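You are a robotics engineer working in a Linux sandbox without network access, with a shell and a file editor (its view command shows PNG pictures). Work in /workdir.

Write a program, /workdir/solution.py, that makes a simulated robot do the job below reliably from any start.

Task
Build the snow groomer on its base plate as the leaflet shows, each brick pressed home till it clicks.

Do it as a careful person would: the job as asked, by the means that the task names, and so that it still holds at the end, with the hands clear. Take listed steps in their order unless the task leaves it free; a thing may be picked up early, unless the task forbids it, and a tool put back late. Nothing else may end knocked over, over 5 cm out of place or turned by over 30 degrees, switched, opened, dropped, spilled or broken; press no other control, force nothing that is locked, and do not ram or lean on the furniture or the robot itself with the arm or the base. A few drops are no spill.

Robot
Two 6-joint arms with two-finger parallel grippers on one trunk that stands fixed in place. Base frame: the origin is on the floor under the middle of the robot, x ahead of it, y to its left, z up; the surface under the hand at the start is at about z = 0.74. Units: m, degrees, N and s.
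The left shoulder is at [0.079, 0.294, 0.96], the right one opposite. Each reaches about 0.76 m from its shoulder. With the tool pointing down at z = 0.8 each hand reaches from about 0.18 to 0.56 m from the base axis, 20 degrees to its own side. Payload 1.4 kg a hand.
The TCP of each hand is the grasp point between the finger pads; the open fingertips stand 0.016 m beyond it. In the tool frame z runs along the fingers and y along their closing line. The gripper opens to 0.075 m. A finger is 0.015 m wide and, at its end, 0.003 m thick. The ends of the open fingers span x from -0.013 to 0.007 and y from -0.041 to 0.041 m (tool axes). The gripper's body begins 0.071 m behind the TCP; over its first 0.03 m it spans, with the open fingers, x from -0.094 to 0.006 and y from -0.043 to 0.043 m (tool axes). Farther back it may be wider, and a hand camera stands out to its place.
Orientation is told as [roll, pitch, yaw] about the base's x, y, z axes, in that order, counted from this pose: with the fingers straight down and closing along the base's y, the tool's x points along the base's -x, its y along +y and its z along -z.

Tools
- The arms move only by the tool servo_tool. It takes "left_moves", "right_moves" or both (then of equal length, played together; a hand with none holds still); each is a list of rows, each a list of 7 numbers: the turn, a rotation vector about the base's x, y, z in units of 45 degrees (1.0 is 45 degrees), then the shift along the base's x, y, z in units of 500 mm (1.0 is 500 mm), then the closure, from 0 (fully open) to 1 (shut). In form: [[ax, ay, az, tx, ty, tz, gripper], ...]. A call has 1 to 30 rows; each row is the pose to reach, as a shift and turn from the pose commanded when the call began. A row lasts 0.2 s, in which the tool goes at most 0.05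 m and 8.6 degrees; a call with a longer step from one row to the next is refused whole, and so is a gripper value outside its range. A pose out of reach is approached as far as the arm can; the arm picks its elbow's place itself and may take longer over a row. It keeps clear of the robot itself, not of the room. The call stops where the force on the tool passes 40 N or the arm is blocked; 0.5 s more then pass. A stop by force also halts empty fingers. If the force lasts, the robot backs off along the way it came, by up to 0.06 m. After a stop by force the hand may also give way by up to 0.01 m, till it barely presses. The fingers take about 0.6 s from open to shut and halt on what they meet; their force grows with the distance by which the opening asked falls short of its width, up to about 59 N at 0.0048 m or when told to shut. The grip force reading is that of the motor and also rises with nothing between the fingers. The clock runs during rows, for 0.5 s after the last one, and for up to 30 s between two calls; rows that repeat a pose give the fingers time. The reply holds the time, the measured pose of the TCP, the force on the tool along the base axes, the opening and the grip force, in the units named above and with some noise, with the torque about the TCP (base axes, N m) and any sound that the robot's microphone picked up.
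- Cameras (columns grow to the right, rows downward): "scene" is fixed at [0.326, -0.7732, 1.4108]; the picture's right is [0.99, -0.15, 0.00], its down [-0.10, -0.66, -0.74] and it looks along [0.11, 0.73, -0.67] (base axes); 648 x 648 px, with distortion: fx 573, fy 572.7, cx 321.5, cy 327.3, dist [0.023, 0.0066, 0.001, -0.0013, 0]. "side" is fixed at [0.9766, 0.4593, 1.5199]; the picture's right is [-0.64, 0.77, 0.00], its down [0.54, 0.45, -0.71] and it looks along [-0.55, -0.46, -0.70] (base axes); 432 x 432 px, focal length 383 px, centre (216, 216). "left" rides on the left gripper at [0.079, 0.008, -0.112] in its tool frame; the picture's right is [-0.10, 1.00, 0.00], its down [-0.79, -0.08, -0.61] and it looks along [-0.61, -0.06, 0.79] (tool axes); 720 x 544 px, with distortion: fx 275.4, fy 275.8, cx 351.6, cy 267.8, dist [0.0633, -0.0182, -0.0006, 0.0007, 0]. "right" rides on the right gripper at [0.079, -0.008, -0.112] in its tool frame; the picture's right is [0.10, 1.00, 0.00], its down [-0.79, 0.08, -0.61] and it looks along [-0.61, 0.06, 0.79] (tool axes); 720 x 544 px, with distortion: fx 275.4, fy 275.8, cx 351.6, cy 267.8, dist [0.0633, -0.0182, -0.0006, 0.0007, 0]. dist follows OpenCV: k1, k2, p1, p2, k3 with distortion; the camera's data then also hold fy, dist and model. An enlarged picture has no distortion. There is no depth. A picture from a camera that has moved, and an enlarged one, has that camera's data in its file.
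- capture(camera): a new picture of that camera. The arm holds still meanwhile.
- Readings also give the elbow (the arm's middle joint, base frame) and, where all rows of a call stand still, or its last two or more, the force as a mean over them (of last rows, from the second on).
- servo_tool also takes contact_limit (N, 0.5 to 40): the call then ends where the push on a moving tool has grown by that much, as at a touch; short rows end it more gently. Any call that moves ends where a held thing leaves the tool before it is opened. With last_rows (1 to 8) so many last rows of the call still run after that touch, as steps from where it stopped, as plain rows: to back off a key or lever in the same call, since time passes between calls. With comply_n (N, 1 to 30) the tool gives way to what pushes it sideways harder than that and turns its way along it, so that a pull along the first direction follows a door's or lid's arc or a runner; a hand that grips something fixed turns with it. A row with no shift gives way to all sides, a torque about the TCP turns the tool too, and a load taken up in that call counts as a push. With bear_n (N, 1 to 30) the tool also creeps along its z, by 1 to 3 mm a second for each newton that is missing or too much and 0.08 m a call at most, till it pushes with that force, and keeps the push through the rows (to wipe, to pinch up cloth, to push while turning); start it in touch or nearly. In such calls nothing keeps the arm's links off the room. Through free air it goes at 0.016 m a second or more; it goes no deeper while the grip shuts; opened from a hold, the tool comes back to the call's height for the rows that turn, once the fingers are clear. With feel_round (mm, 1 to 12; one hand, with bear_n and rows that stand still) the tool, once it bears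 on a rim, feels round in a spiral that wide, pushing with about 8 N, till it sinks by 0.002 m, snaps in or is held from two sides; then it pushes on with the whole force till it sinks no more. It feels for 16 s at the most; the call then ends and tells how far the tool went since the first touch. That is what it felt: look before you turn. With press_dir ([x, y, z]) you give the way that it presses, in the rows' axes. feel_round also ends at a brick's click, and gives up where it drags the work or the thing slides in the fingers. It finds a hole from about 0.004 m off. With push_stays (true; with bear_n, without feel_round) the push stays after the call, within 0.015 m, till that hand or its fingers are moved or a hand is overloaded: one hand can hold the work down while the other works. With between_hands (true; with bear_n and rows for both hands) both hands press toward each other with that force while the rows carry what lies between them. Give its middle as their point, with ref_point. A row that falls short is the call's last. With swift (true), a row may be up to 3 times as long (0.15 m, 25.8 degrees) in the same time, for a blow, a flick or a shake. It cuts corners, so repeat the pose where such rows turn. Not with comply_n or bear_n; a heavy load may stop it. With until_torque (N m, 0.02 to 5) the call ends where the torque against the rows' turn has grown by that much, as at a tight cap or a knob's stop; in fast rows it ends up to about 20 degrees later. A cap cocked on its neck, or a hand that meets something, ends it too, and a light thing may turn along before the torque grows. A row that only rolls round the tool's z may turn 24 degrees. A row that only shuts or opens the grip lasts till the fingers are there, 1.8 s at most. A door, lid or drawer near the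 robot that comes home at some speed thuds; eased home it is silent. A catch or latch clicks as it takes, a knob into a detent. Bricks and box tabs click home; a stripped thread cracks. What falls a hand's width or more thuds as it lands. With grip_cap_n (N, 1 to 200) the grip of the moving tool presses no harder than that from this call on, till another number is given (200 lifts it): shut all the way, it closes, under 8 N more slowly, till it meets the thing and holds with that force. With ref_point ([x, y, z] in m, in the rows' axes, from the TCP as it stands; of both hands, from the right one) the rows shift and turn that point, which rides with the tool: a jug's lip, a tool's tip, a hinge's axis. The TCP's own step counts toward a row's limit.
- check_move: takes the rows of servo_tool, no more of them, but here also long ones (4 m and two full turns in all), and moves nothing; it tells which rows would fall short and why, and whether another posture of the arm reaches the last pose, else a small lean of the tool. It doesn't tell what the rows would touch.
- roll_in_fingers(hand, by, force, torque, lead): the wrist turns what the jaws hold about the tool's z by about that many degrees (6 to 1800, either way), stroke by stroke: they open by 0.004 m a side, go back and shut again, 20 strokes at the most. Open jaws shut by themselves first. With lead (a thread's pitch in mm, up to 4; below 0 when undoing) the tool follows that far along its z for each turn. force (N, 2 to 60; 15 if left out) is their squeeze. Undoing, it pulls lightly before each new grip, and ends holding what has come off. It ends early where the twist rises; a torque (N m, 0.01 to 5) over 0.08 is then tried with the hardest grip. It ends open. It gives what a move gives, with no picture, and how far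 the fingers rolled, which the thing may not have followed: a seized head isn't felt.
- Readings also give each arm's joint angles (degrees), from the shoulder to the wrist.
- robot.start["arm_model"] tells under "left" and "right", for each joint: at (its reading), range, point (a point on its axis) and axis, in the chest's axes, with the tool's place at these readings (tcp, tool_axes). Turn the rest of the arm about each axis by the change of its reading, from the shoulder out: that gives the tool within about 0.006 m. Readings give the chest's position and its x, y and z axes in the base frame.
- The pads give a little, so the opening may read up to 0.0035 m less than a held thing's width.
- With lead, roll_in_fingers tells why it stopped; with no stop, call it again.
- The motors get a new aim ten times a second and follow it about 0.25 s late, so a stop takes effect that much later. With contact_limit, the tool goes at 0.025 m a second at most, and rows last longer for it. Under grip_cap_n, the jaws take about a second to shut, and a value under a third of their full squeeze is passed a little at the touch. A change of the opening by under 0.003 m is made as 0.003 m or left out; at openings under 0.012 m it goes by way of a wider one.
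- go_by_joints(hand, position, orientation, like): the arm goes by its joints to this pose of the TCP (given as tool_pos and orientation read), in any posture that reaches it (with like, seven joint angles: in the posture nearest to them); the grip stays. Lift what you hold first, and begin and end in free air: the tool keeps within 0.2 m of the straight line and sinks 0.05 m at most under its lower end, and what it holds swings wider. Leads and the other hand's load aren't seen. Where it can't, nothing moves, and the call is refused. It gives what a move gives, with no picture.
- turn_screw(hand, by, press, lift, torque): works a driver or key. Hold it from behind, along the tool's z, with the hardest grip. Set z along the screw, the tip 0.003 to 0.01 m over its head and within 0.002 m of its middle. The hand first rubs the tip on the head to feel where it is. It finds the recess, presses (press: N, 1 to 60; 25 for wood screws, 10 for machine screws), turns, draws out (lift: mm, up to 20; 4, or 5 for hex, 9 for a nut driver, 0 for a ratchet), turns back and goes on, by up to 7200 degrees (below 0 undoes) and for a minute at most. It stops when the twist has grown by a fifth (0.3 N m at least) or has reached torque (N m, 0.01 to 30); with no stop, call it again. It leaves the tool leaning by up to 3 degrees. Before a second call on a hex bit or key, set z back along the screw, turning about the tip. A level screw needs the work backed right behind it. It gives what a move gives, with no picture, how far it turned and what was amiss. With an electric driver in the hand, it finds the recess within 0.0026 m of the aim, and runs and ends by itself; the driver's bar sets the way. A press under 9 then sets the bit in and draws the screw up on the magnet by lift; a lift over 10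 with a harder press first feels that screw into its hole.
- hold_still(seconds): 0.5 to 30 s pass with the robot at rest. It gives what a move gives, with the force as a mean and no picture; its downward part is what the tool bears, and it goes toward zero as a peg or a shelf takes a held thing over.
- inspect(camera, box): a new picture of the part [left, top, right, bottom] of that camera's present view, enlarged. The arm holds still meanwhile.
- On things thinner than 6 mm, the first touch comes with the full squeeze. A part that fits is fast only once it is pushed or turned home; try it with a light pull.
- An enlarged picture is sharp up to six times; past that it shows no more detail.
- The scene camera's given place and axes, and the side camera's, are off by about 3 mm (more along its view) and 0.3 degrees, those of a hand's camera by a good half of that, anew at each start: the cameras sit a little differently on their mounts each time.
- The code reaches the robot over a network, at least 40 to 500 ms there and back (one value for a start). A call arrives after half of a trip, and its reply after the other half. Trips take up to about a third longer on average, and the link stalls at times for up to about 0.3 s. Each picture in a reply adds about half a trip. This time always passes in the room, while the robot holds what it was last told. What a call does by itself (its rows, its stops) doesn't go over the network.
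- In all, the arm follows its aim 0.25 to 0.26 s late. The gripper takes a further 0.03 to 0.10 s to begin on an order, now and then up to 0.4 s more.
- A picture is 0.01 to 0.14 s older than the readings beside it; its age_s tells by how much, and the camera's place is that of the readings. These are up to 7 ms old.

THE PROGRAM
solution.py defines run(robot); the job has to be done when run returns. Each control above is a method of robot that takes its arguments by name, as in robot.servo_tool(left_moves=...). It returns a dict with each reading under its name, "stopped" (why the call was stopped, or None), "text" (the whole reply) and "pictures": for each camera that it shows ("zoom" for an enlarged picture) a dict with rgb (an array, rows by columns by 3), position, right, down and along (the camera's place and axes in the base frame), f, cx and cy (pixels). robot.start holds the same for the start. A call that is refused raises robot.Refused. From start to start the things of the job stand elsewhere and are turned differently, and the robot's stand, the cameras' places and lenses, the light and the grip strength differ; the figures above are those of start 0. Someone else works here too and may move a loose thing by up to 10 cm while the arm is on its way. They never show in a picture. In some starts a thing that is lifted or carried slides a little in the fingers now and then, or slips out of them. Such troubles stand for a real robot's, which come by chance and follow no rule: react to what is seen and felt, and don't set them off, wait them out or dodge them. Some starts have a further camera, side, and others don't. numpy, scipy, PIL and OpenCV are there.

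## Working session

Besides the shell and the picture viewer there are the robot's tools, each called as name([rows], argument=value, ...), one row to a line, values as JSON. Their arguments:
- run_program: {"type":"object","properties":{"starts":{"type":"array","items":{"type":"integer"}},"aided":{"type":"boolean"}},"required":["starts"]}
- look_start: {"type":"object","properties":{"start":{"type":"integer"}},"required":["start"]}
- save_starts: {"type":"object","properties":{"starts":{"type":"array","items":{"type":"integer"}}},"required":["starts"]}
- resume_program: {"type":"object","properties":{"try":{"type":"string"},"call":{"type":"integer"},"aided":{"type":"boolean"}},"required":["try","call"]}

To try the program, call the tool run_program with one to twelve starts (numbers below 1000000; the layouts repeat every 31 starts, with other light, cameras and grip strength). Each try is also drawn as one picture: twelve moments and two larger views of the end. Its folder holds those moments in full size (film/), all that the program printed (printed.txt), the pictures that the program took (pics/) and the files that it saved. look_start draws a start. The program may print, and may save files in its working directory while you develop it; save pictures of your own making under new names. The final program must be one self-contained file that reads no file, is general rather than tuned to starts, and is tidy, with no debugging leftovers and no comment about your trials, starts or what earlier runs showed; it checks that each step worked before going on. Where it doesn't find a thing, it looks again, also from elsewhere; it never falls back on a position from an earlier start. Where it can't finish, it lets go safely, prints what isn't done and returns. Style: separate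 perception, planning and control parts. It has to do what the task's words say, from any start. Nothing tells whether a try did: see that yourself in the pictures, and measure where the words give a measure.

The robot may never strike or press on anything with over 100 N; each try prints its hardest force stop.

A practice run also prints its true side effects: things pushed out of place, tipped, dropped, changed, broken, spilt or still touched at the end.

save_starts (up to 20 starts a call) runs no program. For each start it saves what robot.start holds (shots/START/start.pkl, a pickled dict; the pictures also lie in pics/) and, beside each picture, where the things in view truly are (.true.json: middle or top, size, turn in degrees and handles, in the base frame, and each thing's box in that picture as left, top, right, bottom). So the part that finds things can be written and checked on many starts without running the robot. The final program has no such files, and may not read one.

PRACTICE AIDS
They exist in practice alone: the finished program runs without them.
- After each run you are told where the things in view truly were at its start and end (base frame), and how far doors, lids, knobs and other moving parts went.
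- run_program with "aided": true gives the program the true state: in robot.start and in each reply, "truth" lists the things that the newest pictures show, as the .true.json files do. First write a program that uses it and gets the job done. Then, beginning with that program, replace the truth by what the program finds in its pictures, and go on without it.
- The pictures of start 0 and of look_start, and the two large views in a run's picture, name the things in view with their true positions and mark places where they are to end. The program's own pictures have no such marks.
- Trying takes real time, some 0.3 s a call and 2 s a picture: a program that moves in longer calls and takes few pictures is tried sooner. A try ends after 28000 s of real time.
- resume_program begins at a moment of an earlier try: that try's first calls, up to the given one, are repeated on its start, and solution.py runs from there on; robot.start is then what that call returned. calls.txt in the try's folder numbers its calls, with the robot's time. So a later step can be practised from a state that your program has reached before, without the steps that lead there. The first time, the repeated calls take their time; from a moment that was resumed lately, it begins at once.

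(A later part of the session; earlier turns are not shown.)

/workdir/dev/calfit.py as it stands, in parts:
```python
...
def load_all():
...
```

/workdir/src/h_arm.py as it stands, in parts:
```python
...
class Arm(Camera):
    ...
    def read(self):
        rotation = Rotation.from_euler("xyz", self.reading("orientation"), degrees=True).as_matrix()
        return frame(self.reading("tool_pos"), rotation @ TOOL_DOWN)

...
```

```bash
cd /workdir; cat src/c_vision.py
```

```text
# ======================================================================================
# Perception: fitting known shapes to pictures
# ======================================================================================

def camera_pose(picture):
    left, _, right = np.linalg.svd(np.c_[picture["right"], picture["down"], picture["along"]])
    return frame(picture["position"], left @ right)


class View:
    """An undistorted picture. `pose` is the camera's place in the frame that things are given in."""

    def __init__(self, picture):
        self.rgb = np.asarray(picture["rgb"], np.uint8)
        self.f = np.array([picture["f"], picture.get("fy", picture["f"])], float)
        self.c = np.array([picture["cx"], picture["cy"]], float)
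        self.size = np.array(self.rgb.shape[1::-1])
        self.valid = np.ones(self.rgb.shape[:2], np.uint8)
        if np.any(picture.get("dist", 0)):
            matrix = np.array([[self.f[0], 0, self.c[0]], [0, self.f[1], self.c[1]], [0, 0, 1]])
            maps = cv2.initUndistortRectifyMap(matrix, np.array(picture["dist"], float), None, matrix,
                                               tuple(self.size), cv2.CV_32FC1)
            self.rgb = cv2.remap(self.rgb, *maps, cv2.INTER_CUBIC, borderMode=cv2.BORDER_REPLICATE)
            self.valid = cv2.remap(self.valid, *maps, cv2.INTER_NEAREST)
        self.pose = self.told = camera_pose(picture)
        self.smooth = cv2.GaussianBlur(self.rgb.astype(np.float32) + 12, (0, 0), 0.8)
        self.log = cv2.GaussianBlur(np.log(self.rgb.astype(np.float32) + 12), (0, 0), 0.8)
        self.blockers = []      # convex things that ride with the camera, as planes in its frame
        self.hand_mask = np.zeros(self.valid.shape, bool)
        self.leeway = np.array([0.03, 0.03, 0.01, 0.02, 0.02, 0.2])     # how far off things may seem in it
        self._fields = {}

    @property
    def eye(self):
        return self.pose[:3, 3]

    def pixels(self, local):
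        return local[..., :2] / np.maximum(local[..., 2:], 1e-3) * self.f + self.c

    def project(self, points):
        return self.pixels(apply(inv(self.pose), points))

    def onto_level(self, pixels, z):
        rays = np.concatenate([(pixels - self.c) / self.f, np.ones_like(pixels[..., :1])], -1) @ self.pose[:3, :3].T
        return self.eye + rays * (z - self.eye[2]) / np.minimum(rays[..., 2:], -1e-6)

    def inside(self, pixels, border=3):
        return ((pixels >= border) & (pixels < self.size - 1 - border)).all(-1)

    def at(self, image, pixels):
        column, row = np.moveaxis(np.clip(pixels + 0.5, 0, self.size - 1).astype(int), -1, 0)
        return image[row, column]

    def scale(self, point):
        """Pixels to a metre at that point."""
        return self.f[0] / max(apply(inv(self.pose), point)[2], 0.03)

    def edge_field(self, blur):
        """Edge directions as doubled-angle vectors of length up to 1, whatever the contrast."""
        blur = 2 ** (round(2 * np.log2(max(blur, 0.5))) / 2)
        if not self._fields:
            gx, gy = cv2.Sobel(self.log, -1, 1, 0) / 8, cv2.Sobel(self.log, -1, 0, 1) / 8
            power = (gx * gx + gy * gy).sum(2)
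            weight = 1 / (power + 0.015 ** 2 + 3 * np.median(power))
            self._fields[0] = np.dstack([(gx * gx - gy * gy).sum(2) * weight, 2 * (gx * gy).sum(2) * weight])
        if blur not in self._fields:
            doubled = cv2.GaussianBlur(self._fields[0], (0, 0), blur) * max(1, blur / 1.5) ** 0.7
            doubled[[0, -1]] = doubled[:, [0, -1]] = 0
            self._fields[blur] = doubled
        return self._fields[blur]


def behind_planes(planes, points, eye):
    """Which points a convex body hides from the eye."""
    height = points @ planes[:, :3].T + planes[:, 3] + 0.00005
    rate = (eye - points) @ planes[:, :3].T
    rate[abs(rate) < 1e-9] = 1e-9
    reach = -height / rate
    enter = np.where(rate < 0, reach, 0).max(1).clip(0)
    return enter < np.where(rate > 0, reach, 1).min(1).clip(None, 1)


def behind_studs(studs, points, eye):
    """Which points the studs on one top face hide from the eye."""
    hidden = np.zeros(len(points), bool)
    ray = eye - points
    rise = np.where(abs(ray[:, 2]) < 1e-9, 1e-9, ray[:, 2])
    ends = np.sort((studs[0, 2] + np.array([0, STUD_HEIGHT - 0.0001]) - points[:, 2:]) / rise[:, None]).clip(0, 1)
    low = np.flatnonzero(ends[:, 1] > ends[:, 0])
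    flat, offset = ray[low, None, :2], studs[None, :, :2] - points[low, None, :2]
    share = ((offset * flat).sum(2) / ((flat * flat).sum(2) + 1e-12)).clip(ends[low, :1], ends[low, 1:])
    hidden[low] = (((offset - share[..., None] * flat) ** 2).sum(2) < (STUD_RADIUS - 0.0002) ** 2).any(1)
    return hidden


def hidden_by(view, points, others):
    """Which points lie behind the other things, given as (shape, pose), or behind the hand."""
    hidden = np.zeros(len(points), bool)
    for shape, pose in others:
        local, eye = apply(inv(pose), points), apply(inv(pose), view.eye)
        hidden |= behind_planes(shape.planes, local, eye) | behind_studs(shape.studs, local, eye)
    local = apply(inv(view.pose), points)
    for planes in view.blockers:
        hidden |= behind_planes(planes, local, np.zeros(3))
    return hidden


class Edges:
    """The edge points of a rigid group of shapes that show in a view when it stands near `pose`."""

    def __init__(self, view, parts, pose, others=(), border=3):
        points, tangents, on_body, owner = [], [], [], []
        for index, (shape, place) in enumerate(parts):
            p, t, b = shape.points, shape.tangents, shape.on_body
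            if shape.form == "round":
                eye = apply(inv(pose @ place), view.eye)
                side = unit(np.cross(UP, eye)) * shape.radius * 1.01
                for foot in (side, -side):
                    more, along = line_samples(foot, foot + UP * shape.height, 0.0015)
                    p, t, b = np.r_[p, more], np.r_[t, along], np.r_[b, np.ones(len(more), bool)]
            points.append(apply(place, p))
            tangents.append(t @ place[:3, :3].T)
            on_body.append(b)
            owner.append(np.full(len(p), index))
        points, tangents, on_body, owner = map(np.concatenate, (points, tangents, on_body, owner))
        world = apply(pose, points)
        seen = view.inside(view.project(world), border)
        seen[seen] = ~hidden_by(view, world[seen], [(s, pose @ p) for s, p in parts] + list(others))
        self.view = view
        self.points, self.tangents, self.on_body, self.owner = points[seen], tangents[seen], on_body[seen], owner[seen]

    def __len__(self):
        return len(self.points)

    def _project(self, poses, pick=slice(None)):
        """Pixels and unit normals of the points, and the points in the camera's frame."""
        to_camera = inv(self.view.pose) @ poses
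        rotation = np.swapaxes(to_camera[..., :3, :3], -1, -2)
        local = self.points[pick] @ rotation + to_camera[..., None, :3, 3]
        along = self.tangents[pick] @ rotation
        along = unit(along[..., :2] * local[..., 2:] - local[..., :2] * along[..., 2:])
        return self.view.pixels(local), along[..., ::-1] * [-1, 1], local

    def agreement(self, poses, blur=1.0, pick=slice(None)):
        """For each point, how well the picture's edge direction agrees with it (-1 to 1)."""
        pixels, normal, _ = self._project(poses, pick)
        doubled = self.view.at(self.view.edge_field(blur), pixels)
        nx, ny = normal[..., 0], normal[..., 1]
        return doubled[..., 0] * (nx * nx - ny * ny) + doubled[..., 1] * 2 * nx * ny

    def score(self, poses, blur=1.0, most=None):
        """Mean agreement for one pose or a stack; outlines and studs count alike."""
        poses = np.asarray(poses)
        if poses.ndim == 3 and len(poses) > 1000:
            return np.concatenate([self.score(poses[i:i + 1000], blur, most) for i in range(0, len(poses), 1000)])
        total = np.zeros(poses.shape[:-2])
        for group in (np.flatnonzero(self.on_body), np.flatnonzero(~self.on_body)):
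            if most and len(group) > most // 2:
                group = np.random.default_rng(0).choice(group, most // 2, replace=False)
            if len(group):
                total = total + self.agreement(poses, blur, group).sum(-1) / max(len(group), 12) / 2
        return total

    def slopes(self, pose):
        """How far each edge moves across itself in the picture by a twist of the pose."""
        _, normal, local = self._project(pose)
        flat = normal * self.view.f / local[:, 2:]
        by_shift = np.c_[flat, -(flat * local[:, :2]).sum(1) / local[:, 2]] @ (inv(self.view.pose) @ pose)[:3, :3]
        return np.c_[by_shift, np.cross(self.points, by_shift)]

    def equations(self, pose, reach):
        """The slopes, the offsets to the strongest edges within `reach` pixels, and their weights."""
        pixels, normal, _ = self._project(pose)
        steps = np.arange(-reach - 1, reach + 1.01, 0.5)
        probe = (pixels[:, None] + normal[:, None] * steps[:, None]).astype(np.float32)
        profile = cv2.remap(self.view.smooth, probe[..., 0], probe[..., 1], cv2.INTER_CUBIC,
                            borderMode=cv2.BORDER_REPLICATE)
        slope = np.linalg.norm((profile[:, 2:] - profile[:, :-2]) / profile.mean(1, keepdims=True), axis=2)
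        middle = slope[:, 1:-1]
        peaks = (middle >= slope[:, :-2]) & (middle > slope[:, 2:])
        merit = peaks * np.sqrt(middle) * np.exp(-0.5 * (steps[2:-2] / reach) ** 2)
        best, rows = merit.argmax(1), np.arange(len(self))
        a, b, c = slope[rows, best], slope[rows, best + 1], slope[rows, best + 2]
        offset = steps[2:-2][best] + (0.25 * (a - c) / np.minimum(a - 2 * b + c, -1e-9)).clip(-0.25, 0.25)
        weight = peaks[rows, best] * b * b / (b * b + 0.04 ** 2)
        return self.slopes(pose), offset, weight

    def climb(self, pose, leeway, size):
        """Moves the pose uphill on the blurred score, which reaches about `size` pixels, past the nearest edges."""
        slopes, random = self.slopes(pose), np.random.default_rng(0)
        spread = np.linalg.cholesky(np.linalg.inv(slopes.T @ slopes / len(self) / size ** 2 + np.diag(1 / np.square(leeway))))
        moved = np.zeros(6)
        for share in (1, 1, 1, 0.7, 0.7, 0.5, 0.5, 0.35):
            steps = random.normal(size=(50, 6)) @ spread.T * share * 0.45
            tries = moved + np.r_[steps, -steps]
            merit = self.score(pose @ twists(tries), 0.7 * size * share, most=400) - 0.004 * ((tries / leeway) ** 2).sum(1)
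            moved = tries[np.argsort(-merit)[:10]].mean(0)
        return pose @ twist(moved)


def refine(views, parts, pose, leeway, others=(), reaches=(4, 3, 2, 1.5, 1.5), prior=None):
    """Moves the pose till the edges fit; `leeway` holds six standard deviations in its own axes."""
    prior, stiffness = pose if prior is None else prior, np.diag(1 / np.square(leeway))
    edges = [e for e in (Edges(view, parts, pose, others) for view in views) if len(e) > 5]
    for reach in reaches if edges else ():
        slopes, offset, weight = map(np.concatenate, zip(*(e.equations(pose, reach) for e in edges)))
        pull, step = stiffness @ untwist(inv(pose) @ prior), np.zeros(6)
        for width in (reach, reach / 2, reach / 3):
            weighted = slopes.T * (weight / (1 + ((offset - slopes @ step) / width) ** 2) ** 2)
            step = np.linalg.solve(weighted @ slopes + stiffness, weighted @ offset + pull)
        pose = pose @ twist(step)
    return pose


def match(view, parts, pose, others=()):
    edges = Edges(view, parts, pose, others)
    return float(edges.score(pose)) if len(edges) else 0.0


def pose_grid(pose, spans, steps):
    """All poses within the spans (three shifts, three turns, own axes) round a pose."""
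    axes = [np.arange(-int(span / step + 0.5), int(span / step + 0.5) + 1) * step if span else [0.0]
            for span, step in zip(spans, steps)]
    return pose @ twists(np.stack(np.meshgrid(*axes, indexing="ij"), -1).reshape(-1, 6))


def search(view, parts, pose, spans, leeway, others=(), step=0.0015, tries=4):
    """The best-fitting pose within the spans round a guess, and its score."""
    edges = Edges(view, parts, pose, others)
    if len(edges) < 10:
        return pose, 0.0
    extent = max(np.sqrt(edges.points.var(0).sum()) * 1.2, 0.008)
    grid = pose_grid(pose, spans, [step] * 3 + [step / extent] * 3)
    blur = 0.55 * step * view.scale(pose[:3, 3])
    scores = edges.score(grid, blur, most=300)
    found = []
    for _ in range(tries):
        best = grid[scores.argmax()]
        start = edges.climb(best, leeway, max(2.0, 2 * blur))
        fitted = refine([view], parts, start, leeway, others, (max(2.5, blur), 2.5, 2, 1.5, 1.5), best)
        found.append((fitted, match(view, parts, fitted, others)))
        apart = np.linalg.norm(grid[:, :3, 3] - best[:3, 3], axis=1) + extent * np.linalg.norm(
            grid[:, :3, :3] - best[:3, :3], axis=(1, 2)) / np.sqrt(2)
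        scores[apart < 2.5 * step] = -np.inf
        if not np.isfinite(scores.max()):
            break
    return max(found, key=lambda f: f[1])


def alone(shape):
    return [(shape, np.eye(4))]


FREE = np.array([0.01, 0.01, 0.01, 0.1, 0.1, 0.1])
ON_TABLE = np.array([0.01, 0.01, 0.002, 0.005, 0.005, 0.2])
```

```bash
cd /workdir; cat src/d_survey.py; cat dev/trace.py; cat dev/build.sh; ls dev runs
```

```text
# ======================================================================================
# Perception: finding things by their colour against the mat
# ======================================================================================

WORK_AREA = np.array([[0.15, -0.85], [0.95, 0.85]])     # least and greatest x and y that are looked at


def in_work_area(points):
    return ((points[..., :2] > WORK_AREA[0]) & (points[..., :2] < WORK_AREA[1])).all(-1)


def silhouette(view, points, grow=0):
    mask = np.zeros(view.valid.shape, np.uint8)
    if (apply(inv(view.pose), points)[:, 2] > 0.02).all():
        hull = cv2.convexHull(np.round(view.project(points)).astype(np.int32))
        cv2.fillConvexPoly(mask, hull, 1)
        if grow:
            cv2.polylines(mask, [hull], True, 1, 2 * int(np.ceil(grow)))
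    return mask > 0


def morph(mask, operation, size):
    kernel = cv2.getStructuringElement(cv2.MORPH_ELLIPSE, (int(size) | 1,) * 2)
    return cv2.morphologyEx(mask.astype(np.uint8), operation, kernel) > 0


def regions(mask):
    """The connected parts of a mask, largest first."""
    count, labels, stats, _ = cv2.connectedComponentsWithStats(mask.astype(np.uint8))
    return [labels == i for i in sorted(range(1, count), key=lambda i: -stats[i, 4])[:60] if stats[i, 4] >= 8]


def pixels_of(mask):
    return np.argwhere(mask)[:, ::-1].astype(float)


class Colours:
    """Sorts the pixels of a view by their tint, measured against the green of the mat."""

    def __init__(self, view, table, like=None):
        red, green, blue = np.moveaxis(view.log, 2, 0)
        tint, self.level = np.dstack([red - green, blue - green]), view.log.mean(2)
        grid = np.stack(np.meshgrid(*map(np.arange, view.size)), -1).astype(float)
        self.ground = view.onto_level(grid, table)
        self.open = (view.valid > 0) & in_work_area(self.ground) & ~view.hand_mask
        green = self.open & (tint[..., 0] < -0.03) & (abs(tint[..., 1] + 0.33) < 0.2) & (self.level > 3.8)
        if green.sum() > 5000:
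            self.mat_tint, self.mat_level = np.median(tint[green], axis=0), np.median(self.level[green])
        else:
            self.mat_tint, self.mat_level = (like.mat_tint, like.mat_level) if like else ((-0.14, -0.29), 4.8)
        a, b = np.moveaxis(tint - self.mat_tint, 2, 0)
        self.mat = self.open & (np.hypot(a, 0.8 * b) < 0.1) & (self.level > self.mat_level - 0.9)
        rest = self.open & ~self.mat
        self.kinds = {"blue": rest & (b - a > 0.27) & (a < 0.04), "red": rest & (a > 0.42) & (b > -0.2 * a),
                      "warm": rest & (a > 0.15) & (b < -0.2 * a - 0.1)}
        self.kinds["plain"] = rest & ~np.any(list(self.kinds.values()), axis=0)


def fit_outline(view, shape, pose, mask):
    """Moves the pose till the shape's silhouette has the extent of the mask in all directions."""
    angles = np.arange(32) * np.pi / 16
    ways = np.array([np.cos(angles), np.sin(angles)])
    extent = (pixels_of(mask) @ ways).max(0) - 0.6      # blur spreads a patch
    per_mm = view.scale(pose[:3, 3]) / 1000

    def misfit(x):
        drawn = (view.project(apply(pose @ twist(x), shape.outline)) @ ways).max(0)
        return np.r_[(drawn - extent) / per_mm, x / view.leeway]

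    return pose @ twist(least_squares(misfit, np.zeros(6), x_scale=view.leeway, loss="cauchy", f_scale=2.5).x)


def fit_model(view, parts, guesses, others=(), span=0.006):
    """The pose and score of the plate with what is built on it; the studs repeat, so their neighbours are tried."""
    def weighed(pose):
        edges = Edges(view, parts, pose, others)
        return ((edges.agreement(pose) - 0.3) * (1 + edges.on_body)).sum() if len(edges) else -np.inf, pose

    poses = [search(view, parts, pose, [span, span, 0, 0, 0, 4 * span], FREE, others, step=0.002, tries=2)[0] for pose in guesses]
    fits = [weighed(pose) for pose in poses + [refine([view], parts, pose, FREE, others) for pose in guesses]]
    evidence, best = max(fits, key=lambda fit: fit[0])
    for _ in range(3 if span > 0.004 else 0):
        fits = [weighed(refine([view], parts, best @ frame((u * PITCH, v * PITCH, 0)), FREE, others))
                for u, v in itertools.product((-1, 0, 1), repeat=2) if u or v]
        more, other = max(fits, key=lambda fit: fit[0])
        if more < evidence + 10:
            break
        evidence, best = more, other
    return best, match(view, parts, best, others)


def plate_guesses(view, colours, table, bridge):
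    """Poses of the plate that the blue patches of a view suggest; gaps of `bridge` pixels don't part a patch."""
    blue = morph(colours.kinds["blue"], cv2.MORPH_OPEN, 3)
    for patch in regions(morph(blue, cv2.MORPH_CLOSE, bridge))[:4]:
        ground = view.onto_level(pixels_of(patch), table + THIN)
        centre, sides, angle = cv2.minAreaRect(ground[:, :2].astype(np.float32))
        if 0.13 < max(sides) < 0.29 and 0.08 < min(sides) < 0.2:
            guess = upright(*centre, table, np.radians(angle + 90 * (sides[0] < sides[1])))
            yield fit_outline(view, BASE_PLATE, guess, patch)


def find_plate(camera, wide, world):
    """The pose of the plate that a wide view shows and the enlarged view that it was fitted in, or None."""
    colours, bridge = Colours(wide, world.table), 25 if world.built else 7
    for guess in plate_guesses(wide, colours, world.table, bridge):
        view = camera.look(apply(guess, BASE_PLATE.corners * 1.25), 160)
        close = plate_guesses(view, Colours(view, world.table, colours), world.table, bridge * view.f[0] / wide.f[0])
        guess = next(close, guess)
        ends = guess @ BASE_PLATE.turns
        if not world.built:
            ends = [min(ends, key=lambda end: 0 if world.plate is None else gap(end, world.plate)[1])]
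        pose, score = max((fit_model(view, world.model(), [end]) for end in ends), key=lambda fit: fit[1])
        if score > 0.6:
            return pose, view


KINDS = {"red": "red", "yellow": "warm", "orange": "warm", "black": "plain", "grey": "plain", "white": "plain"}
SHADES = {"black": -1.33, "grey": -0.23, "white": 0.31}       # log brightness against the mat's


@dataclass(eq=False)
class Find:
    """A brick seen in a view; `shade` tells black, grey and white ones of one shape apart."""
    shape: Shape
    pose: np.ndarray
    score: float
    shade: float


def covered(view, things, grow):
    """The pixels on which these things, given as (shape, pose), show."""
    mask = np.zeros(view.valid.shape, bool)
    for shape, pose in things:
        mask |= silhouette(view, apply(pose, shape.outline), grow * view.scale(pose[:3, 3]))
    return mask


def patches(view, colours, known, grow):
    """The patches on the mat that the known things don't account for, as (kind of colour, mask)."""
    taken, found = covered(view, known, grow), []
    calm = colours.mat | taken | view.hand_mask
    for kind in ("red", "warm", "plain"):
        for patch in regions(morph(colours.kinds[kind] & ~taken, cv2.MORPH_OPEN, 3)):
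            ground = colours.ground[patch]
            per_mm = view.scale(ground.mean(0)) / 1000
            ring = morph(patch, cv2.MORPH_DILATE, 9 + 8 * per_mm) & ~morph(patch, cv2.MORPH_DILATE, 5)
            thick = cv2.distanceTransform(patch.astype(np.uint8), cv2.DIST_L2, 3).max() + 0.5
            if (80 < patch.sum() / per_mm ** 2 < 16000 and thick / per_mm > 3.5 and np.ptp(ground, axis=0).max() < 0.3
                    and colours.mat[ring].mean() > 0.25 and calm[ring].mean() > 0.4):
                found.append((kind, patch))
    return found


def shade_of(view, colours, shape, pose):
    """How bright the brick is against the mat round it. A face may glare, so the darker parts count more."""
    body = silhouette(view, apply(pose, shape.corners * 0.92))
    ring = silhouette(view, apply(pose, shape.outline), 0.02 * view.scale(pose[:3, 3])) & colours.mat
    ground = np.percentile(colours.level[ring], 70) if ring.any() else colours.mat_level
    return np.percentile(colours.level[body], (10, 75)) @ (0.6, 0.4) - ground if body.any() else 0.0


def shades_in(view, bricks, table):
    """The shades of those bricks that a wide view shows whole, by brick."""
    colours, shades = Colours(view, table), {}
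    for brick in bricks:
        pixels = view.project(apply(brick.pose, brick.shape.corners))
        if view.inside(pixels, 8).all() and view.at(colours.open, pixels).all():
            pose, score = search(view, alone(brick.shape), brick.pose, [0.014, 0.014, 0, 0, 0, 0], NEARBY, step=0.002, tries=2)
            if score > 0.35 and not is_gone(view, colours, brick.shape, pose):
                shades[brick] = shade_of(view, colours, brick.shape, pose)
    return shades


def fit_patch(view, colours, patch, shapes, table, others):
    """The brick, of these shapes and standing on the table, that fits a patch best."""
    ground = view.onto_level(pixels_of(patch), table + BRICK / 2)
    middle, extent = ground.mean(0), np.linalg.norm(ground - ground.mean(0), axis=1).max()
    finds = []
    for shape in shapes:
        guess = upright(*view.onto_level(pixels_of(patch).mean(0), table + shape.height / 2)[:2], table, 0)
        span = np.clip(extent - shape.radius, 0.008, 0.03)
        whirl = 0 if len(shape.studs) == 1 else shape.period / 2
        pose, score = search(view, alone(shape), guess, [span, span, 0, 0, 0, whirl], ON_TABLE, others, step=0.002)
        mask = silhouette(view, apply(pose, shape.corners)) & colours.open
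        if mask.any():
            score += 0.3 * (mask[patch].mean() - 1) - 0.8 * colours.mat[mask].mean()
            finds.append(Find(shape, pose, score, shade_of(view, colours, shape, pose)))
    return max(finds, key=lambda find: find.score, default=None)


def build_of(shape):
    return (KINDS[shape.colour], shape.form, shape.height, *shape.half)


def alike(a, b):
    """Whether two shapes differ in nothing but their shade."""
    return build_of(a) == build_of(b)


def is_gone(view, colours, shape, pose):
    """Whether a view shows bare mat where the brick should be."""
    mask = silhouette(view, apply(pose, shape.corners))
    return mask.sum() > 20 and colours.mat[mask].mean() > 0.8


def find_bricks(camera, wide, colours, world, wanted):
    """The missing bricks that show in a wide view at places that are `wanted`; each is looked at closely."""
    shapes = world.missing()
    spots = [wide.onto_level(pixels_of(patch), world.table + BRICK / 2)
             for kind, patch in patches(wide, colours, world.things(), 0.009)
             if any(KINDS[shape.colour] == kind for shape in shapes) and wide.inside(pixels_of(patch), 2).all()]
    spots = sorted((spot for spot in spots if wanted(spot.mean(0))), key=lambda spot: np.linalg.norm(spot[0] - wide.eye))
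    finds = []
    while spots:
        view = camera.look(spots[0], wide.scale(spots[0][0]) * 0.33)
        shown = [spot is spots[0] or view.inside(view.project(spot), 12).all() for spot in spots]
        middles = np.array([spot.mean(0) for spot, seen in zip(spots, shown) if seen])
        spots = [spot for spot, seen in zip(spots, shown) if not seen]
        close, tried = Colours(view, world.table, colours), np.zeros(view.valid.shape, bool)
        for _ in range(3):
            known = world.things() + [(find.shape, find.pose) for find in finds]
            for kind, patch in patches(view, close, known, 0.004):
                middle = view.onto_level(pixels_of(patch).mean(0), world.table + BRICK / 2)
                if tried[patch].mean() < 0.9 and np.linalg.norm(middles - middle, axis=1).min() < 0.05:
                    fitting = {build_of(shape): shape for shape in shapes if KINDS[shape.colour] == kind}.values()
                    find = fit_patch(view, close, patch, fitting, world.table, known)
                    if find and find.score > 0.5:
                        finds.append(find)
                    else:
                        tried |= patch
    return finds


NEARBY = np.array([0.01, 0.01, 0.004, 0.015, 0.015, 0.2])
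SEATED = np.array([0.0003, 0.0003, 0.0003, 0.003, 0.003, 0.003])
IN_FINGERS = np.array([0.002, 0.002, 0.002, 0.02, 0.02, 0.02])


def fit_near(view, shape, pose, span, others):
    """The pose and score of a brick that is thought to lie within `span` of this pose."""
    whirl = 0 if len(shape.studs) == 1 else min(0.2, 15 * span)
    return search(view, alone(shape), pose, [span, span, 0, 0, 0, whirl], NEARBY, others)


def elsewhere(view, shape, pose, others):
    """Where a brick is if a view plainly shows that it doesn't have this pose, else None."""
    there = match(view, alone(shape), refine([view], alone(shape), pose, SEATED, others), others)
    better, score = search(view, alone(shape), pose, [0.006, 0.006, 0.004, 0, 0, 0.1], NEARBY, others, step=0.002)
    return better if there < 0.15 or score > max(there + 0.15, 0.45) else None


def fit_held(view, shape, held, sure):
    """The pose in the tool's frame and the score of a brick in the fingers; `sure` is the score that it last had."""
    pose = refine([view], alone(shape), view.tool @ held, IN_FINGERS)
    fits = [(pose, match(view, alone(shape), pose))]
    edges = Edges(view, alone(shape), pose)
    if fits[0][1] < sure - 0.08 and len(edges) > 10:
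        grid = pose_grid(view.tool, [0.01, 0.003, 0.01, 0, 0.35, 0], [0.0015, 0.0015, 0.0015, 1, 0.07, 1]) @ held
        for index in np.argsort(-edges.score(grid, 0.0008 * view.scale(pose[:3, 3]), most=200))[:12:3]:
            pose = refine([view], alone(shape), grid[index], 2 * IN_FINGERS, reaches=(7, 5, 3, 2, 1.5, 1.5))
            fits.append((pose, match(view, alone(shape), pose)))
    pose, score = max(fits, key=lambda fit: fit[1])
    return inv(view.tool) @ pose, score


def sits_as_before(view, shape, held):
    """Whether the edges of a brick in the fingers still show where they did."""
    pose = view.tool @ held
    edges = Edges(view, alone(shape), pose)
    fitted = refine([view], alone(shape), pose, IN_FINGERS)
    if len(edges) < 10 or edges.score(fitted) < 0.45:
        return False
    moved = edges.slopes(pose) @ untwist(inv(pose) @ fitted)
    return np.sqrt(np.mean(moved ** 2)) < max(1.0, 0.0002 * view.scale(pose[:3, 3]))


def find_stray(view, shape, last, world):
    """The brick that fell from this pose, or None."""
    things, finds = world.things(), []
    for drop in np.arange(0, last[2, 3] - world.table + 0.003, 0.006):
        pose, score = search(view, alone(shape), raised(last, -drop), [0.02, 0.02, 0, 0, 0, 0.3], FREE, things, step=0.002)
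        finds.append(Find(shape, pose, score, 0))
    return max((find for find in finds if find.score > 0.55), key=lambda find: find.score, default=None)


# ---- dev-only tracing (appended to the solution in practice builds)
import pickle, time, traceback, resource
TRACE = open('trace.txt', 'w') if __name__ != 'offline' else None
LOG = []
def say(*a):
    print('[%d]' % (len(LOG) - 1), *a, file=TRACE, flush=True)
def fmt(T, n=1): return ' '.join('%.*f' % (n, x) for x in np.r_[T[:3, 3] * 1e3, np.degrees(rotvec(T))])
def tilt_name(g): return '%d/%d%s%s' % (round(np.degrees(np.arcsin(np.clip(-g.pose[2, 0], -1, 1)))), round(g.width * 1e3), 't' * g.touch, 'k' * (not np.allclose(g.pose, g.approach)))
def wrap_method(cls, name, before=None, after=None):
    old = getattr(cls, name) if cls else globals()[name]
    def new(*a, **k):
        if before: before(*a, **k)
        r = old(*a, **k)
        if after: after(r, *a, **k)
        return r
    if cls: setattr(cls, name, new)
    else: globals()[name] = new
def _strip(r): return {k: ({c: {x: y for x, y in p.items() if x != 'rgb'} for c, p in v.items()} if k == 'pictures' else v) for k, v in r.items()}
def _logged(r, self, name, **a):
    LOG.append((name, a, _strip(r)))
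    if len(LOG) % 100 == 0: pickle.dump(LOG, open('log.pkl', 'wb'))
    extra = [x[:110] for x in r['text'].split('\n') if not x.startswith(('left_', 'right_', 'chest', 'time_s', 'right joints', 'left joints', 'taken', 'stops so far', 'stopped in')) and 'has an f, cx' not in x]
    if extra or r['stopped']: say('      ~', {k: v for k, v in a.items() if 'moves' not in k and k != 'press_dir'}, (r['stopped'] or '').split('hand): ')[-1].split('; the comm')[0].replace('the force on the tool changed by as much as was asked', 'contact'), *extra)
wrap_method(Link, '__init__', after=lambda r, self, robot: LOG.append(('start', {}, _strip(robot.start))))
wrap_method(Link, 'call', after=_logged)
wrap_method(Job, 'carry_out', before=lambda self, s: say('STEP', 'drag' if s.brick is None else ('BUILD ' if s.seat else 'relay ') + s.brick.shape.name, [h.name for h in self.hands if h.model is s.hold.arm][0], tilt_name(s.hold.grasp), 'cost %.1f' % s.cost, 'from', np.round((s.brick.pose if s.brick else self.world.plate)[:2, 3], 3), 'to', np.round(s.goal[:2, 3], 3), 't=%.0f' % self.hands[0].link.readings['time_s']))
wrap_method(None, 'fit_near', after=lambda r, view, shape, pose, span, others: say('   near %.2f' % r[1], fmt(inv(pose) @ r[0])))
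wrap_method(None, 'fit_held', after=lambda r, view, shape, held, sure: say('   held %.2f' % r[1], fmt(inv(held) @ r[0])))
_sc = [0]
wrap_method(None, 'fit_model', after=lambda r, view, parts, poses, others=(), span=.006: (_sc.__setitem__(0, r[1]), (span > .004 or r[1] < .6) and say('   model %.2f' % r[1], fmt(inv(poses[0]) @ r[0]))))
wrap_method(Insertion, 'measure', after=lambda r, self, span=0, along=0: say('   E' + 'w' * (span > .004), fmt(r), '| off %.2f' % (1e3 * self.offset(r)), 'sc %.2f %.2f' % (self.load.score, _sc[0]), 'F', *self.hand.force))
wrap_method(Arm, 'bear', after=lambda r, self, force, rows, **k: k and say('   feel', 'F', *self.force, 'dt %.1f' % (r['time_s'] - [x[2]['time_s'] for x in LOG[:-1] if 'time_s' in x[2]][-1])))
wrap_method(Arm, 'press', after=lambda r, self, force, point: say('   press %.0f' % force, 'F', *self.force, 'T', *self.reading('wrist_torque')))
wrap_method(Hand, 'take', after=lambda r, self, pose, grasp, locate: say('   shut %.1f' % (self.opening * 1e3), fmt(inv(grasp.pose) @ inv(r))))
wrap_method(Hand, 'tamp', before=lambda self, poke: say('TAMP', self.name, (poke.pose[:3, 3] * 1e3).round(), tilt_name(poke)), after=lambda r, self, poke: say('   short', self.unclicked))
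wrap_method(None, 'elsewhere', after=lambda r, view, shape, pose, others: say('   seat', shape, r is not None and fmt(inv(pose) @ r)))
wrap_method(None, 'scatter', after=lambda r, *a: say('   scatter %.1f' % (r * 1e3)))
wrap_method(None, 'find_stray', after=lambda r, view, shape, last, world: say('STRAY', shape, r and ('%.2f' % r.score, fmt(inv(last) @ r.pose))))
wrap_method(Job, 'finish', after=lambda r, self: say('FINISH built', len(self.world.built), 'home', self.active.link.bricks_home, 't=%.0f' % self.active.link.readings['time_s'], 'plate', fmt(self.world.plate)))
wrap_method(Insertion, 'run', after=lambda r, self: say('   DONE short', len(self.world.built) - self.hand.link.bricks_home, 'q', np.degrees(self.hand.q).round()))
wrap_method(World, 'add', after=lambda r, self, finds: say('   found', ', '.join('%s %.2f/%.1f' % (f.shape.name.replace(' brick', ''), f.score, f.shade) for f in finds), '| missing', len(self.missing())))
wrap_method(Job, 'calibrate', after=lambda r, self: [say('CAL', h.name, np.degrees(h.model.values[:9]).round(1).tolist(), (h.model.values[9:] * 1e3).round(1).tolist(), 'tips', h.model.tips is not None, 'table %.4f' % self.world.table) for h in self.hands])
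wrap_method(Job, 'compare_shades', after=lambda r, self, views: [say('SHADE', b.shape.colour, b.pose[:2, 3].round(2), '%.2f' % np.median(b.shades), *np.sort(b.shades).round(1)) for b in self.world.lookalikes()])
wrap_method(Mishap, '__init__', before=lambda self, *a: say('MISHAP', *a))
_run = run
def run(robot):
    t = time.process_time()
    try:
        _run(robot)
    except Exception:
        say(traceback.format_exc()); raise
    finally:
        say('END cpu %.0f' % (time.process_time() - t), 'MB', resource.getrusage(0).ru_maxrss // 1000)
        pickle.dump(LOG, open('log.pkl', 'wb'))
#!/bin/bash
# usage: build.sh [extra files...]   (src + extras -> solution.py)
cd /workdir; cat src/*.py "$@" > solution.py; python3 -m py_compile solution.py
dev:
build.sh
calfit.py
capture.py
collect.py
far.py
fits.py
layouts.py
load.py
logs.py
mosaic.py
moves.py
pics.py
plot.py
rect.py
replay.py
sheet.py
show.sh
stats.py
sub.py
test_plan.py
test_survey.py
tools.py
trace.py
x_feel.py
x_search.py
x_var.py

runs:
003_start8
004_start8
005_start8
006_start8
007_start3
008_start0
009_start3
010_start3
011_start26
011_start3
012_start22
012_start26
013_start34
013_start54
013_start55
014_start34
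015_start34
015_start51
015_start53
016_start34
016_start53
017_start34
017_start36
017_start43
017_start51
018_start32
018_start34
018_start36
018_start37
018_start40
018_start53
019_start62
019_start63
019_start64
019_start65
019_start66
019_start67
019_start68
019_start69
020_start26
020_start3
021_start70
021_start71
021_start81
021_start85
021_start86
021_start91
022_start1
022_start10
022_start13
022_start16
022_start19
022_start28
022_start4
022_start7
022_start70
022_start85
022_start86
022_start91
023_start70
023_start71
023_start81
023_start91
```

```bash
cd /workdir; cat dev/calfit.py; echo ------; cat /tmp/e.py; echo -----; cat /tmp/c.py; echo ----; cat dev/far.py; echo -----; cat dev/test_plan.py; cat dev/load.py dev/logs.py dev/show.sh
```

```text
exec(open('/workdir/dev/load.py').read())
import glob
def load_all():
    D={}
    for f in sorted(glob.glob('/workdir/runs/022*/cal.pkl')):
        o=pickle.load(open(f,'rb'));o['models']={}
        for n,a in o['arms'].items():
            m=ArmModel(Kinematics(o['arm_model'][n],np.array(o['chest'])),a['mount']);m.tips=a['tips'];o['models'][n]=m
        for v in o['views']:
            m=o['models'][v['arm']];seen=v['read']@m.mount@v['local']
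            sh=[s for s in NAMES.values() if s.name==v['shape']][0]
            v['true']=min(v['true']@sh.turns,key=lambda p:gap(p,seen)[1])
        D[int(f.split('start')[1].split('/')[0])]=o
    return D
def corr(m,q,x): return shifted(m.correction(q,x[:15]),x[15:18])
def seen(m,v,x): return corr(m,v['q'],x)@v['read']@m.true_mount(x[:15])@v['local']
------
exec(open('/workdir/dev/calfit.py').read());exec(open('/workdir/dev/logs.py').read())
D=load_all()
def jac(K,q):
    T=K.forward(q);return np.array([displacement(T,K.forward(q+s)) for s in 1e-5*np.eye(6)]).T/1e-5
def mk(kind,lam):
    def fwd(m,v):
        q=v['q'];K=m.kinematics
        if kind=='shift': return m.forward(q)
        q1=q+m.offsets(q)
        J=v.setdefault('J',jac(K,q)) if kind=='J0' and 'J' not in v else v['J'] if kind=='J0' else jac(K,q1)
        d=J.T@np.linalg.solve(J@J.T+lam**2*np.eye(6),np.r_[m.shift,0,0,0])
        return K.forward(q1+d)
    return fwd
for st,n in ((70,'right'),(4,'right'),(10,'left'),(86,'right'),(1,'right')):
    o=D[st];m=o['models'][n];V=[v for v in o['views'] if v['arm']==n and v['score']>.6];line=''
    for kind,lam in (('shift',0),('J0',0),('J0',.01),('J0',.02),('J1',0),('J1',.015)):
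        fwd=mk(kind,lam)
        def err(v): return untwist(inv(v['true'])@fwd(m,v)@inv(m.kinematics.forward(v['q']))@v['read']@m.true_mount@v['local'])
        def res(x):
            m.adopt(x);t=[(x-m.USUAL)/m.SPREAD/np.r_[[1]*15,3,3,3]]
            for v in V: t.append(err(v)/(np.r_[[.001]*3,.004,.004,.008] if v['kind']!='brick' else np.r_[[.001]*3,.03,.03,.03]))
            t.append((apply(m.true_mount,m.tips)-FINGER_POINT)/.0002)
            return np.concatenate(t)
        r=least_squares(res,m.values if kind!='shift' else m.USUAL,x_scale=.003,loss='soft_l1',f_scale=2,max_nfev=12)
        line+=' | %s %.3f: %.0f'%(kind,lam,r.cost)
    print(st,n,line,flush=True)
-----
exec(open('/workdir/dev/calfit.py').read())
import time
D=load_all();ALL=[]
for st,o in D.items():
    S=[];t0=time.time()
    for v in o['views']:
        if v['kind']=='std':
            S.append(Sighting(o['models'][v['arm']],v['q'],v['read'],v['local']))
            if len(S) in (1,6): calibrate(S)
    P=calibrate(S);tp=o['views'][0]['true'];line='%d plate %s %.1f sc %.1f'%(st,((P-tp)[:3,3]*1e3).round(1),np.degrees(wrap(yaw_of(P)-yaw_of(tp))),scatter(S,P)*1e3)
    for n,m in o['models'].items():
        E=np.array([(Sighting(m,v['q'],v['read'],v['local']).seen()-v['true'])[:3,3]*1e3 for v in o['views'] if v['arm']==n and v['kind']=='brick' and v['score']>.6])
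        E[:,2]-=(P-tp)[2,3]*1e3;ALL+=list(E)
        line+=' | %s %s +-%s'%(n[0],E.mean(0).round(1),E.std(0).round(1))
    print(line,'%.0fs'%(time.time()-t0))
print(np.percentile(abs(np.array(ALL)),[50,90,100],axis=0).round(1))
----
__name__='x';exec(open('/workdir/dev/test_plan.py').read())
def slack(arm,poses):
    # mm by which the pose could lie farther out
    d=unit(np.c_[poses[:,:2,3]-arm.base,np.zeros(len(poses))]);best=np.full(len(poses),-99.)
    for k in range(-40,41,1):
        p=poses.copy();p[:,:3,3]+=d*k/1000;best[reach_margin(arm,p)>3.5]=k
    return best
for s in map(int,sys.argv[1:]) if sys.argv[1:] else range(31):
    arms,w=setup(s)
    for a in arms:a.values*=0
    for b in w.loose:
        arm=min(arms,key=lambda a:np.linalg.norm(b.pose[:2,3]-a.base));v=b.pose[:2,3]-arm.base;r=np.linalg.norm(v)
        if r<.64: continue
        G=grasps_of(b.shape);P=b.pose@np.array([g.approach for g in G]);sl=np.max([slack(a,P) for a in arms],0);i=sl.argmax();g=G[i]
        plain=sl[[np.allclose(g.pose,g.approach) for g in G]].max()
        if sl[i]<22: print(s,b.shape,'r %.3f yaw %.0f'%(r,np.degrees(wrap(yaw_of(b.pose)-np.arctan2(v[1],v[0])))),'slack',sl[i],'unskewed',plain,'tilt',tilt(g),'w',round(g.width*1e3),b.pose[:2,3].round(2))
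-----
exec(open('/workdir/dev/load.py').read())
import sys,time;sys.path.insert(0,'/workdir/dev');import layouts
def setup(s,seed=0):
    d=layouts.start(s);rng=np.random.default_rng(seed+s);arms=[]
    for n in('left','right'):
        m=ArmModel(Kinematics(d['arm_model'][n],np.array(d['chest position'])),np.eye(4));m.values=rng.normal(size=15)*ArmModel.SPREAD*.8;m.name=n;arms.append(m)
    w=World()
    for k,p in map(true_pose,layouts.truth(s)):
        if k is BASE_PLATE:w.plate=p
        else:w.loose.append(Brick(k,p))
    for c in d['pictures']:
        if c in('scene','side'):
            v=View(d['pictures'][c]);w.mat.add(v,Colours(v,.74),.74)
    return arms,w
def tilt(g): return round(np.degrees(np.arcsin(np.clip(-g.pose[2,0],-1,1))))
def draw(w,site=None,k=500):
    im=cv2.cvtColor((np.minimum(w.mat.inset*4000,120)+60*w.mat.seen).astype(np.uint8),cv2.COLOR_GRAY2BGR);im=cv2.resize(im,None,fx=k*Mat.CELL,fy=k*Mat.CELL)
    for s,p in w.things()+([(BASE_PLATE,site)] if site is not None else []):
        P=((apply(p,s.corners)[:,:2]-WORK_AREA[0])*k)[:,::-1].astype(np.int32);cv2.polylines(im,[cv2.convexHull(P)],True,(0,0,255) if p is site else (0,255,255))
    return im[::-1,::-1]
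if __name__=='__main__':
  ims=[]
  for s in map(int,sys.argv[1:]):
    arms,w=setup(s);P=Planner(arms,w);out=[];t=time.time();p0=w.plate
    for i in range(70):
        if not w.to_build():break
        st=P.next_step()
        if i==0: ims.append(draw(w,P.site,330));t1=time.time()-t
        if st is None: out.append('STUCK %s'%w.to_build()[0].shape);break
        g=st.hold.grasp;tag='%s%d%s%s'%(st.hold.arm.name[0],tilt(g),'s'*bool(g.width==STUD_PAIR),'k'*(not np.allclose(g.pose,g.approach)))
        if st.brick is None: w.plate=st.goal;out.append('DRAG'+tag)
        elif st.seat: w.loose.remove(st.brick);w.built.append(st.seat);out.append('['+tag.upper()+']')
        else: st.brick.pose=st.goal;out.append(tag)
    print(s,'t %.0f/%.0f'%(t1,time.time()-t),'n',len(out),'site r %.2f moved %.2f %.0f'%(P.distance(w.plate[:3,3]),gap(p0,w.plate)[0],np.degrees(wrap(gap(p0,w.plate)[1],np.pi))),' '.join(out),flush=True)
  while len(ims)%3:ims.append(ims[0]*0)
  cv2.imwrite('view/a.png',np.vstack([np.hstack(ims[i:i+3]) for i in range(0,len(ims),3)]))
import glob as _g
for _f in sorted(_g.glob('/workdir/src/*.py'))+['/workdir/dev/tools.py']:
    exec(compile(open(_f).read(),_f,'exec'))
np.set_printoptions(suppress=True,linewidth=200)
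# offline helpers (exec after load.py)
import os,json,glob
def load_log(run): 
    run=glob.glob('/workdir/runs/%s*'%run)[0] if not os.path.isdir(run) else run
    L=pickle.load(open(run+'/log.pkl','rb'));load_log.run=run
    return L
def with_pics(L,i):
    r=dict(L[i][2]);r['pictures']={c:dict(p,rgb=cv2.imread(pic_path(L,i,c))[:,:,::-1].copy()) for c,p in r.get('pictures',{}).items()}
    return r
def pic_path(L,i,c='zoom'):
    if i==0: return '%s/pics/000_%s.png'%(load_log.run,c)
    files=sorted((f for f in glob.glob(load_log.run+'/pics/*.png') if '/000_' not in f),key=lambda f:int(os.path.basename(f).split('_')[0]))
    return files[sum(bool(x[2].get('pictures')) for x in L[1:i])]
def read_pose(r,n): return frame(r[n+'_tool_pos'],Rotation.from_euler('xyz',r[n+'_orientation'],degrees=True).as_matrix()@TOOL_DOWN)
class Replay:
    class Refused(Exception): pass
    class End(BaseException): pass
    def __init__(s,run,stop=None):
        s.L=load_log(run);s.i=0;s.start=with_pics(s.L,0);s.stop=stop or len(s.L)-1
    def __getattr__(s,name):
        def f(**k):
            if s.i>=s.stop: raise s.End()
            s.i+=1
            assert s.L[s.i][0]==name,(s.i,s.L[s.i][0],name)
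            return with_pics(s.L,s.i)
        return f
#!/bin/bash
# usage: show.sh RUN_START [from [to]]  -- compact trace
f=$(ls -d /workdir/runs/$1*)/trace.txt
awk -F'[][]' -v a=${2:-0} -v b=${3:-99999} '$2+0>=a && $2+0<=b' $f | grep -v "${SKIP:-held 0.[6-9]\|model 0.[6-9]\|near 0.[6-9]}" | sed "s/  */ /g; s/~ {.bear_n[^}]*}/~/; s/it sank and bears again, or is held from two sides/SANK/; s/ T -\?[0-9][^d]*dt/ dt/; s/the \(left\|right\) tool went since the first touch/went/; s/ | off/ off/; s/ sc / s /" | cut -c1-${W:-130}
```

```bash
cd /workdir; cut -c1-220 runs/023_start70/trace.txt | head -150
```

```text
[4]    model 0.27 0.8 -2.8 -3.9 -1.1 0.8 -2.4
[9]    model 0.83 -0.6 0.9 1.3 -0.3 0.0 -0.0
[12]    model 0.80 -1.3 1.2 2.1 -0.4 -0.1 -0.0
[15]    model 0.74 -2.4 2.5 2.5 -0.2 0.0 -0.1
[18]    model 0.78 -0.8 1.0 0.8 -0.1 -0.0 -0.0
[21]    model 0.83 -0.7 0.7 1.1 -0.3 -0.0 0.0
[24]    model 0.82 -1.5 2.1 1.7 -0.0 0.0 -0.1
[30]    found red 2x4 slope 0.72/-0.7, red 2x4 plate 0.75/-0.8, white 2x4 0.77/-1.3, white 2x4 0.70/-1.2, black 2x2 slope 0.69/-1.2, red 2x6 0.77/-0.6, black 2x2 slope 0.63/-1.3 | missing 8
[34]    model 0.76 2.1 3.2 2.5 -0.2 -0.2 0.2
[37]    model 0.75 1.3 2.2 1.7 -0.2 -0.0 -0.0
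[40]    model 0.75 1.0 1.7 1.0 -0.2 0.0 0.0
[43]    model 0.73 0.4 1.4 0.6 -0.2 -0.0 0.1
[46]    model 0.82 0.8 1.1 1.2 -0.1 -0.0 -0.0
[49]    model 0.72 0.5 2.2 1.2 -0.4 -0.1 0.0
[56]    found red 2x6 0.77/-0.6, yellow 2x4 slope 0.76/-0.4, yellow 1x2 0.77/-0.4, orange round 0.66/-0.4, grey round 0.61/-0.3, white 2x4 0.76/0.3, white 2x4 0.69/-0.2, yellow 1x2 0.75/-0.5 | missing 0
[56]    scatter 2.9
[56] CAL right [0.3, 0.5, 0.7, 9.9, -2.5, -1.6, 0.9, 0.0, 0.3] [2.7, -0.0, 0.6, -5.0, -10.4, -4.0, -0.3, -0.2, -0.1] tips True table 0.7391
[56] CAL left [-0.2, -0.2, 0.5, 1.4, 0.6, -3.0, 0.4, -0.0, 0.7] [-0.8, -0.7, -2.7, 0.9, -1.2, -0.3, 0.3, 0.2, 0.2] tips True table 0.7391
[56] SHADE black [ 0.41 -0.39] -1.30 -1.4 -1.3 -1.3 -1.3 -0.7
[56] SHADE black [ 0.45 -0.07] -1.19 -1.3 -1.3 -1.3 -1.3 -1.2 -1.2 -1.2 -1.2 -1.2 -1.2 -1.2 -1.1 -1.1 -1.0 -1.0
[56] SHADE white [0.4  0.03] 0.32 0.2 0.3 0.3 0.3 0.3 0.3 0.4 0.5
[56] SHADE grey [0.58 0.16] -0.16 -0.2 -0.1
[56] STEP drag right 20/25t cost 3.9 from [ 0.598 -0.056] to [ 0.57 -0.07] t=121
[59]    model 0.78 -7.1 3.2 -5.7 -0.3 -0.7 -0.1
[63]    model 0.34 -4.6 9.6 -0.5 -4.1 -1.9 -2.5
[63] MISHAP the base plate isn't where it was
[64]       ~ {} the force on the tool passed its limit at 40 N (the readings are from after the stop)
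[64] MISHAP the right hand was stopped on its way
[65]       ~ {} the force on the tool passed its limit at 40 N (the readings are from after the stop)
[65] MISHAP the right hand was stopped on its way
[66]       ~ {} the force on the tool passed its limit at 40 N (the readings are from after the stop)
[66] MISHAP the right hand was stopped on its way
[69]    model 0.82 1.4 -1.5 2.0 0.3 0.3 0.2
[69]    found  | missing 0
[71]    found  | missing 0
[71] STEP BUILD grey round brick right -20/16 cost 3.5 from [0.372 0.189] to [-0.024 -0.024] t=170
[74]    near 0.84 -4.1 -2.8 -0.9 0.1 0.7 -5.7
[76]    near 0.81 -0.3 1.3 0.3 0.0 -0.0 -5.2
[76] MISHAP the right hand doesn't reach far enough
[76] STEP BUILD grey round brick right 20/16 cost 3.5 from [0.368 0.187] to [-0.024 -0.024] t=186
[78]    near 0.82 2.0 2.4 -1.0 0.0 -0.3 -0.5
[80]    near 0.03 -10.9 5.5 0.3 0.1 0.0 0.2
[80] MISHAP the grey round brick isn't where it was
[82]    found  | missing 0
[82] MISHAP no way on is seen
[84]    found  | missing 0
[84] MISHAP no way on is seen
[85] FINISH built 0 home 0 t=212 plate 580.6 -56.7 739.1 -0.0 -0.0 -100.1
[85] END cpu 55 MB 625
```

```bash
cd /workdir; export OMP_NUM_THREADS=1; for r in runs/021*; do echo $r $(tail -1 $r/trace.txt) $(grep FINISH $r/trace.txt) pics $(ls $r/pics 2>/dev/null| wc -l); done; python3 /tmp/e.py; python3 - <<'E'
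exec(open('/workdir/dev/calfit.py').read())
D=load_all()
K=D[70]['models']['right'].kinematics
print(np.degrees([K.zero,K.low,K.high]).round(1),K.upper,K.fore,K.drop,K.centre,K.shoulder,K.signs)
E
```

```text
runs/021_start70 [527] END cpu 230 MB 543 [527] FINISH built 3 home 3 t=1129 plate 454.1 -200.6 746.5 -0.0 -0.0 -149.9 pics 0
runs/021_start71 [864] END cpu 260 MB 443 [864] FINISH built 15 home 15 t=1571 plate 458.4 -193.6 737.9 0.0 0.0 -72.1 pics 0
runs/021_start81 [711] END cpu 175 MB 465 [711] FINISH built 15 home 15 t=1202 plate 451.2 -287.5 740.0 0.0 0.0 -59.2 pics 0
runs/021_start85 [776] END cpu 221 MB 479 [776] FINISH built 15 home 15 t=1364 plate 511.6 272.3 739.3 0.0 0.0 -76.1 pics 0
runs/021_start86 [148] END cpu 56 MB 491 [148] FINISH built 1 home 1 t=286 plate 513.3 202.2 739.4 0.0 0.0 -89.5 pics 0
runs/021_start91 [785] END cpu 212 MB 496 [785] FINISH built 13 home 13 t=1522 plate 445.8 -186.8 740.3 0.0 0.0 88.8 pics 0
70 right  | shift 0.000: 181 | J0 0.000: 57 | J0 0.010: 56 | J0 0.020: 54 | J1 0.000: 135 | J1 0.015: 130
4 right  | shift 0.000: 24 | J0 0.000: 32 | J0 0.010: 32 | J0 0.020: 33 | J1 0.000: 27 | J1 0.015: 27
10 left  | shift 0.000: 61 | J0 0.000: 63 | J0 0.010: 63 | J0 0.020: 63 | J1 0.000: 64 | J1 0.015: 64
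86 right  | shift 0.000: 95 | J0 0.000: 47 | J0 0.010: 47 | J0 0.020: 47 | J1 0.000: 48 | J1 0.015: 48
1 right  | shift 0.000: 35 | J0 0.000: 33 | J0 0.010: 33 | J0 0.020: 34 | J1 0.000: 37 | J1 0.015: 36
[[   0.     0.    13.7  -13.8   90.     0. ]
 [-148.   -88.     2.   -88.     2.  -118. ]
 [ 173.   118.   175.    88.   178.   118. ]] 0.2639757185803269 0.2522809148548499 0.0739216453557921 [-0.04396713  0.0000003  -0.16637955] [0.01999125 0.9601    ] [ 1.  1.  1.  1. -1.  1.]
```

```bash
cd /workdir; export OMP_NUM_THREADS=1; sed -i 's/m.values=rng.normal(size=15)\*ArmModel.SPREAD\*.8;/m.adopt(ArmModel.USUAL+rng.normal(size=18)*ArmModel.SPREAD*.8);/' dev/test_plan.py; sed -i 's/for a in arms:a.values\*=0/for a in arms:a.adopt(ArmModel.USUAL)/; s/if sl\[i\]<22/if sl[i]<40/; s/r<.64/r<.62/' dev/far.py; python3 dev/far.py
```

```text
6 red 2x4 slope r 0.679 yaw 154 slack 21.0 unskewed 21.0 tilt 53 w 64 [ 0.73 -0.38]
19 black 2x2 slope r 0.687 yaw -71 slack 20.0 unskewed 18.0 tilt 53 w 32 [ 0.73 -0.44]
23 black 2x2 slope r 0.707 yaw 0 slack 20.0 unskewed 20.0 tilt 56 w 32 [ 0.77 -0.32]
24 yellow 2x4 slope r 0.708 yaw -121 slack 8.0 unskewed -8.0 tilt 53 w 32 [ 0.77 -0.32]
27 black 2x4 brick r 0.690 yaw -120 slack 39.0 unskewed 23.0 tilt 56 w 32 [ 0.74 -0.43]
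29 yellow 1x2 brick r 0.694 yaw 81 slack 31.0 unskewed 31.0 tilt 56 w 16 [0.75 0.26]
```

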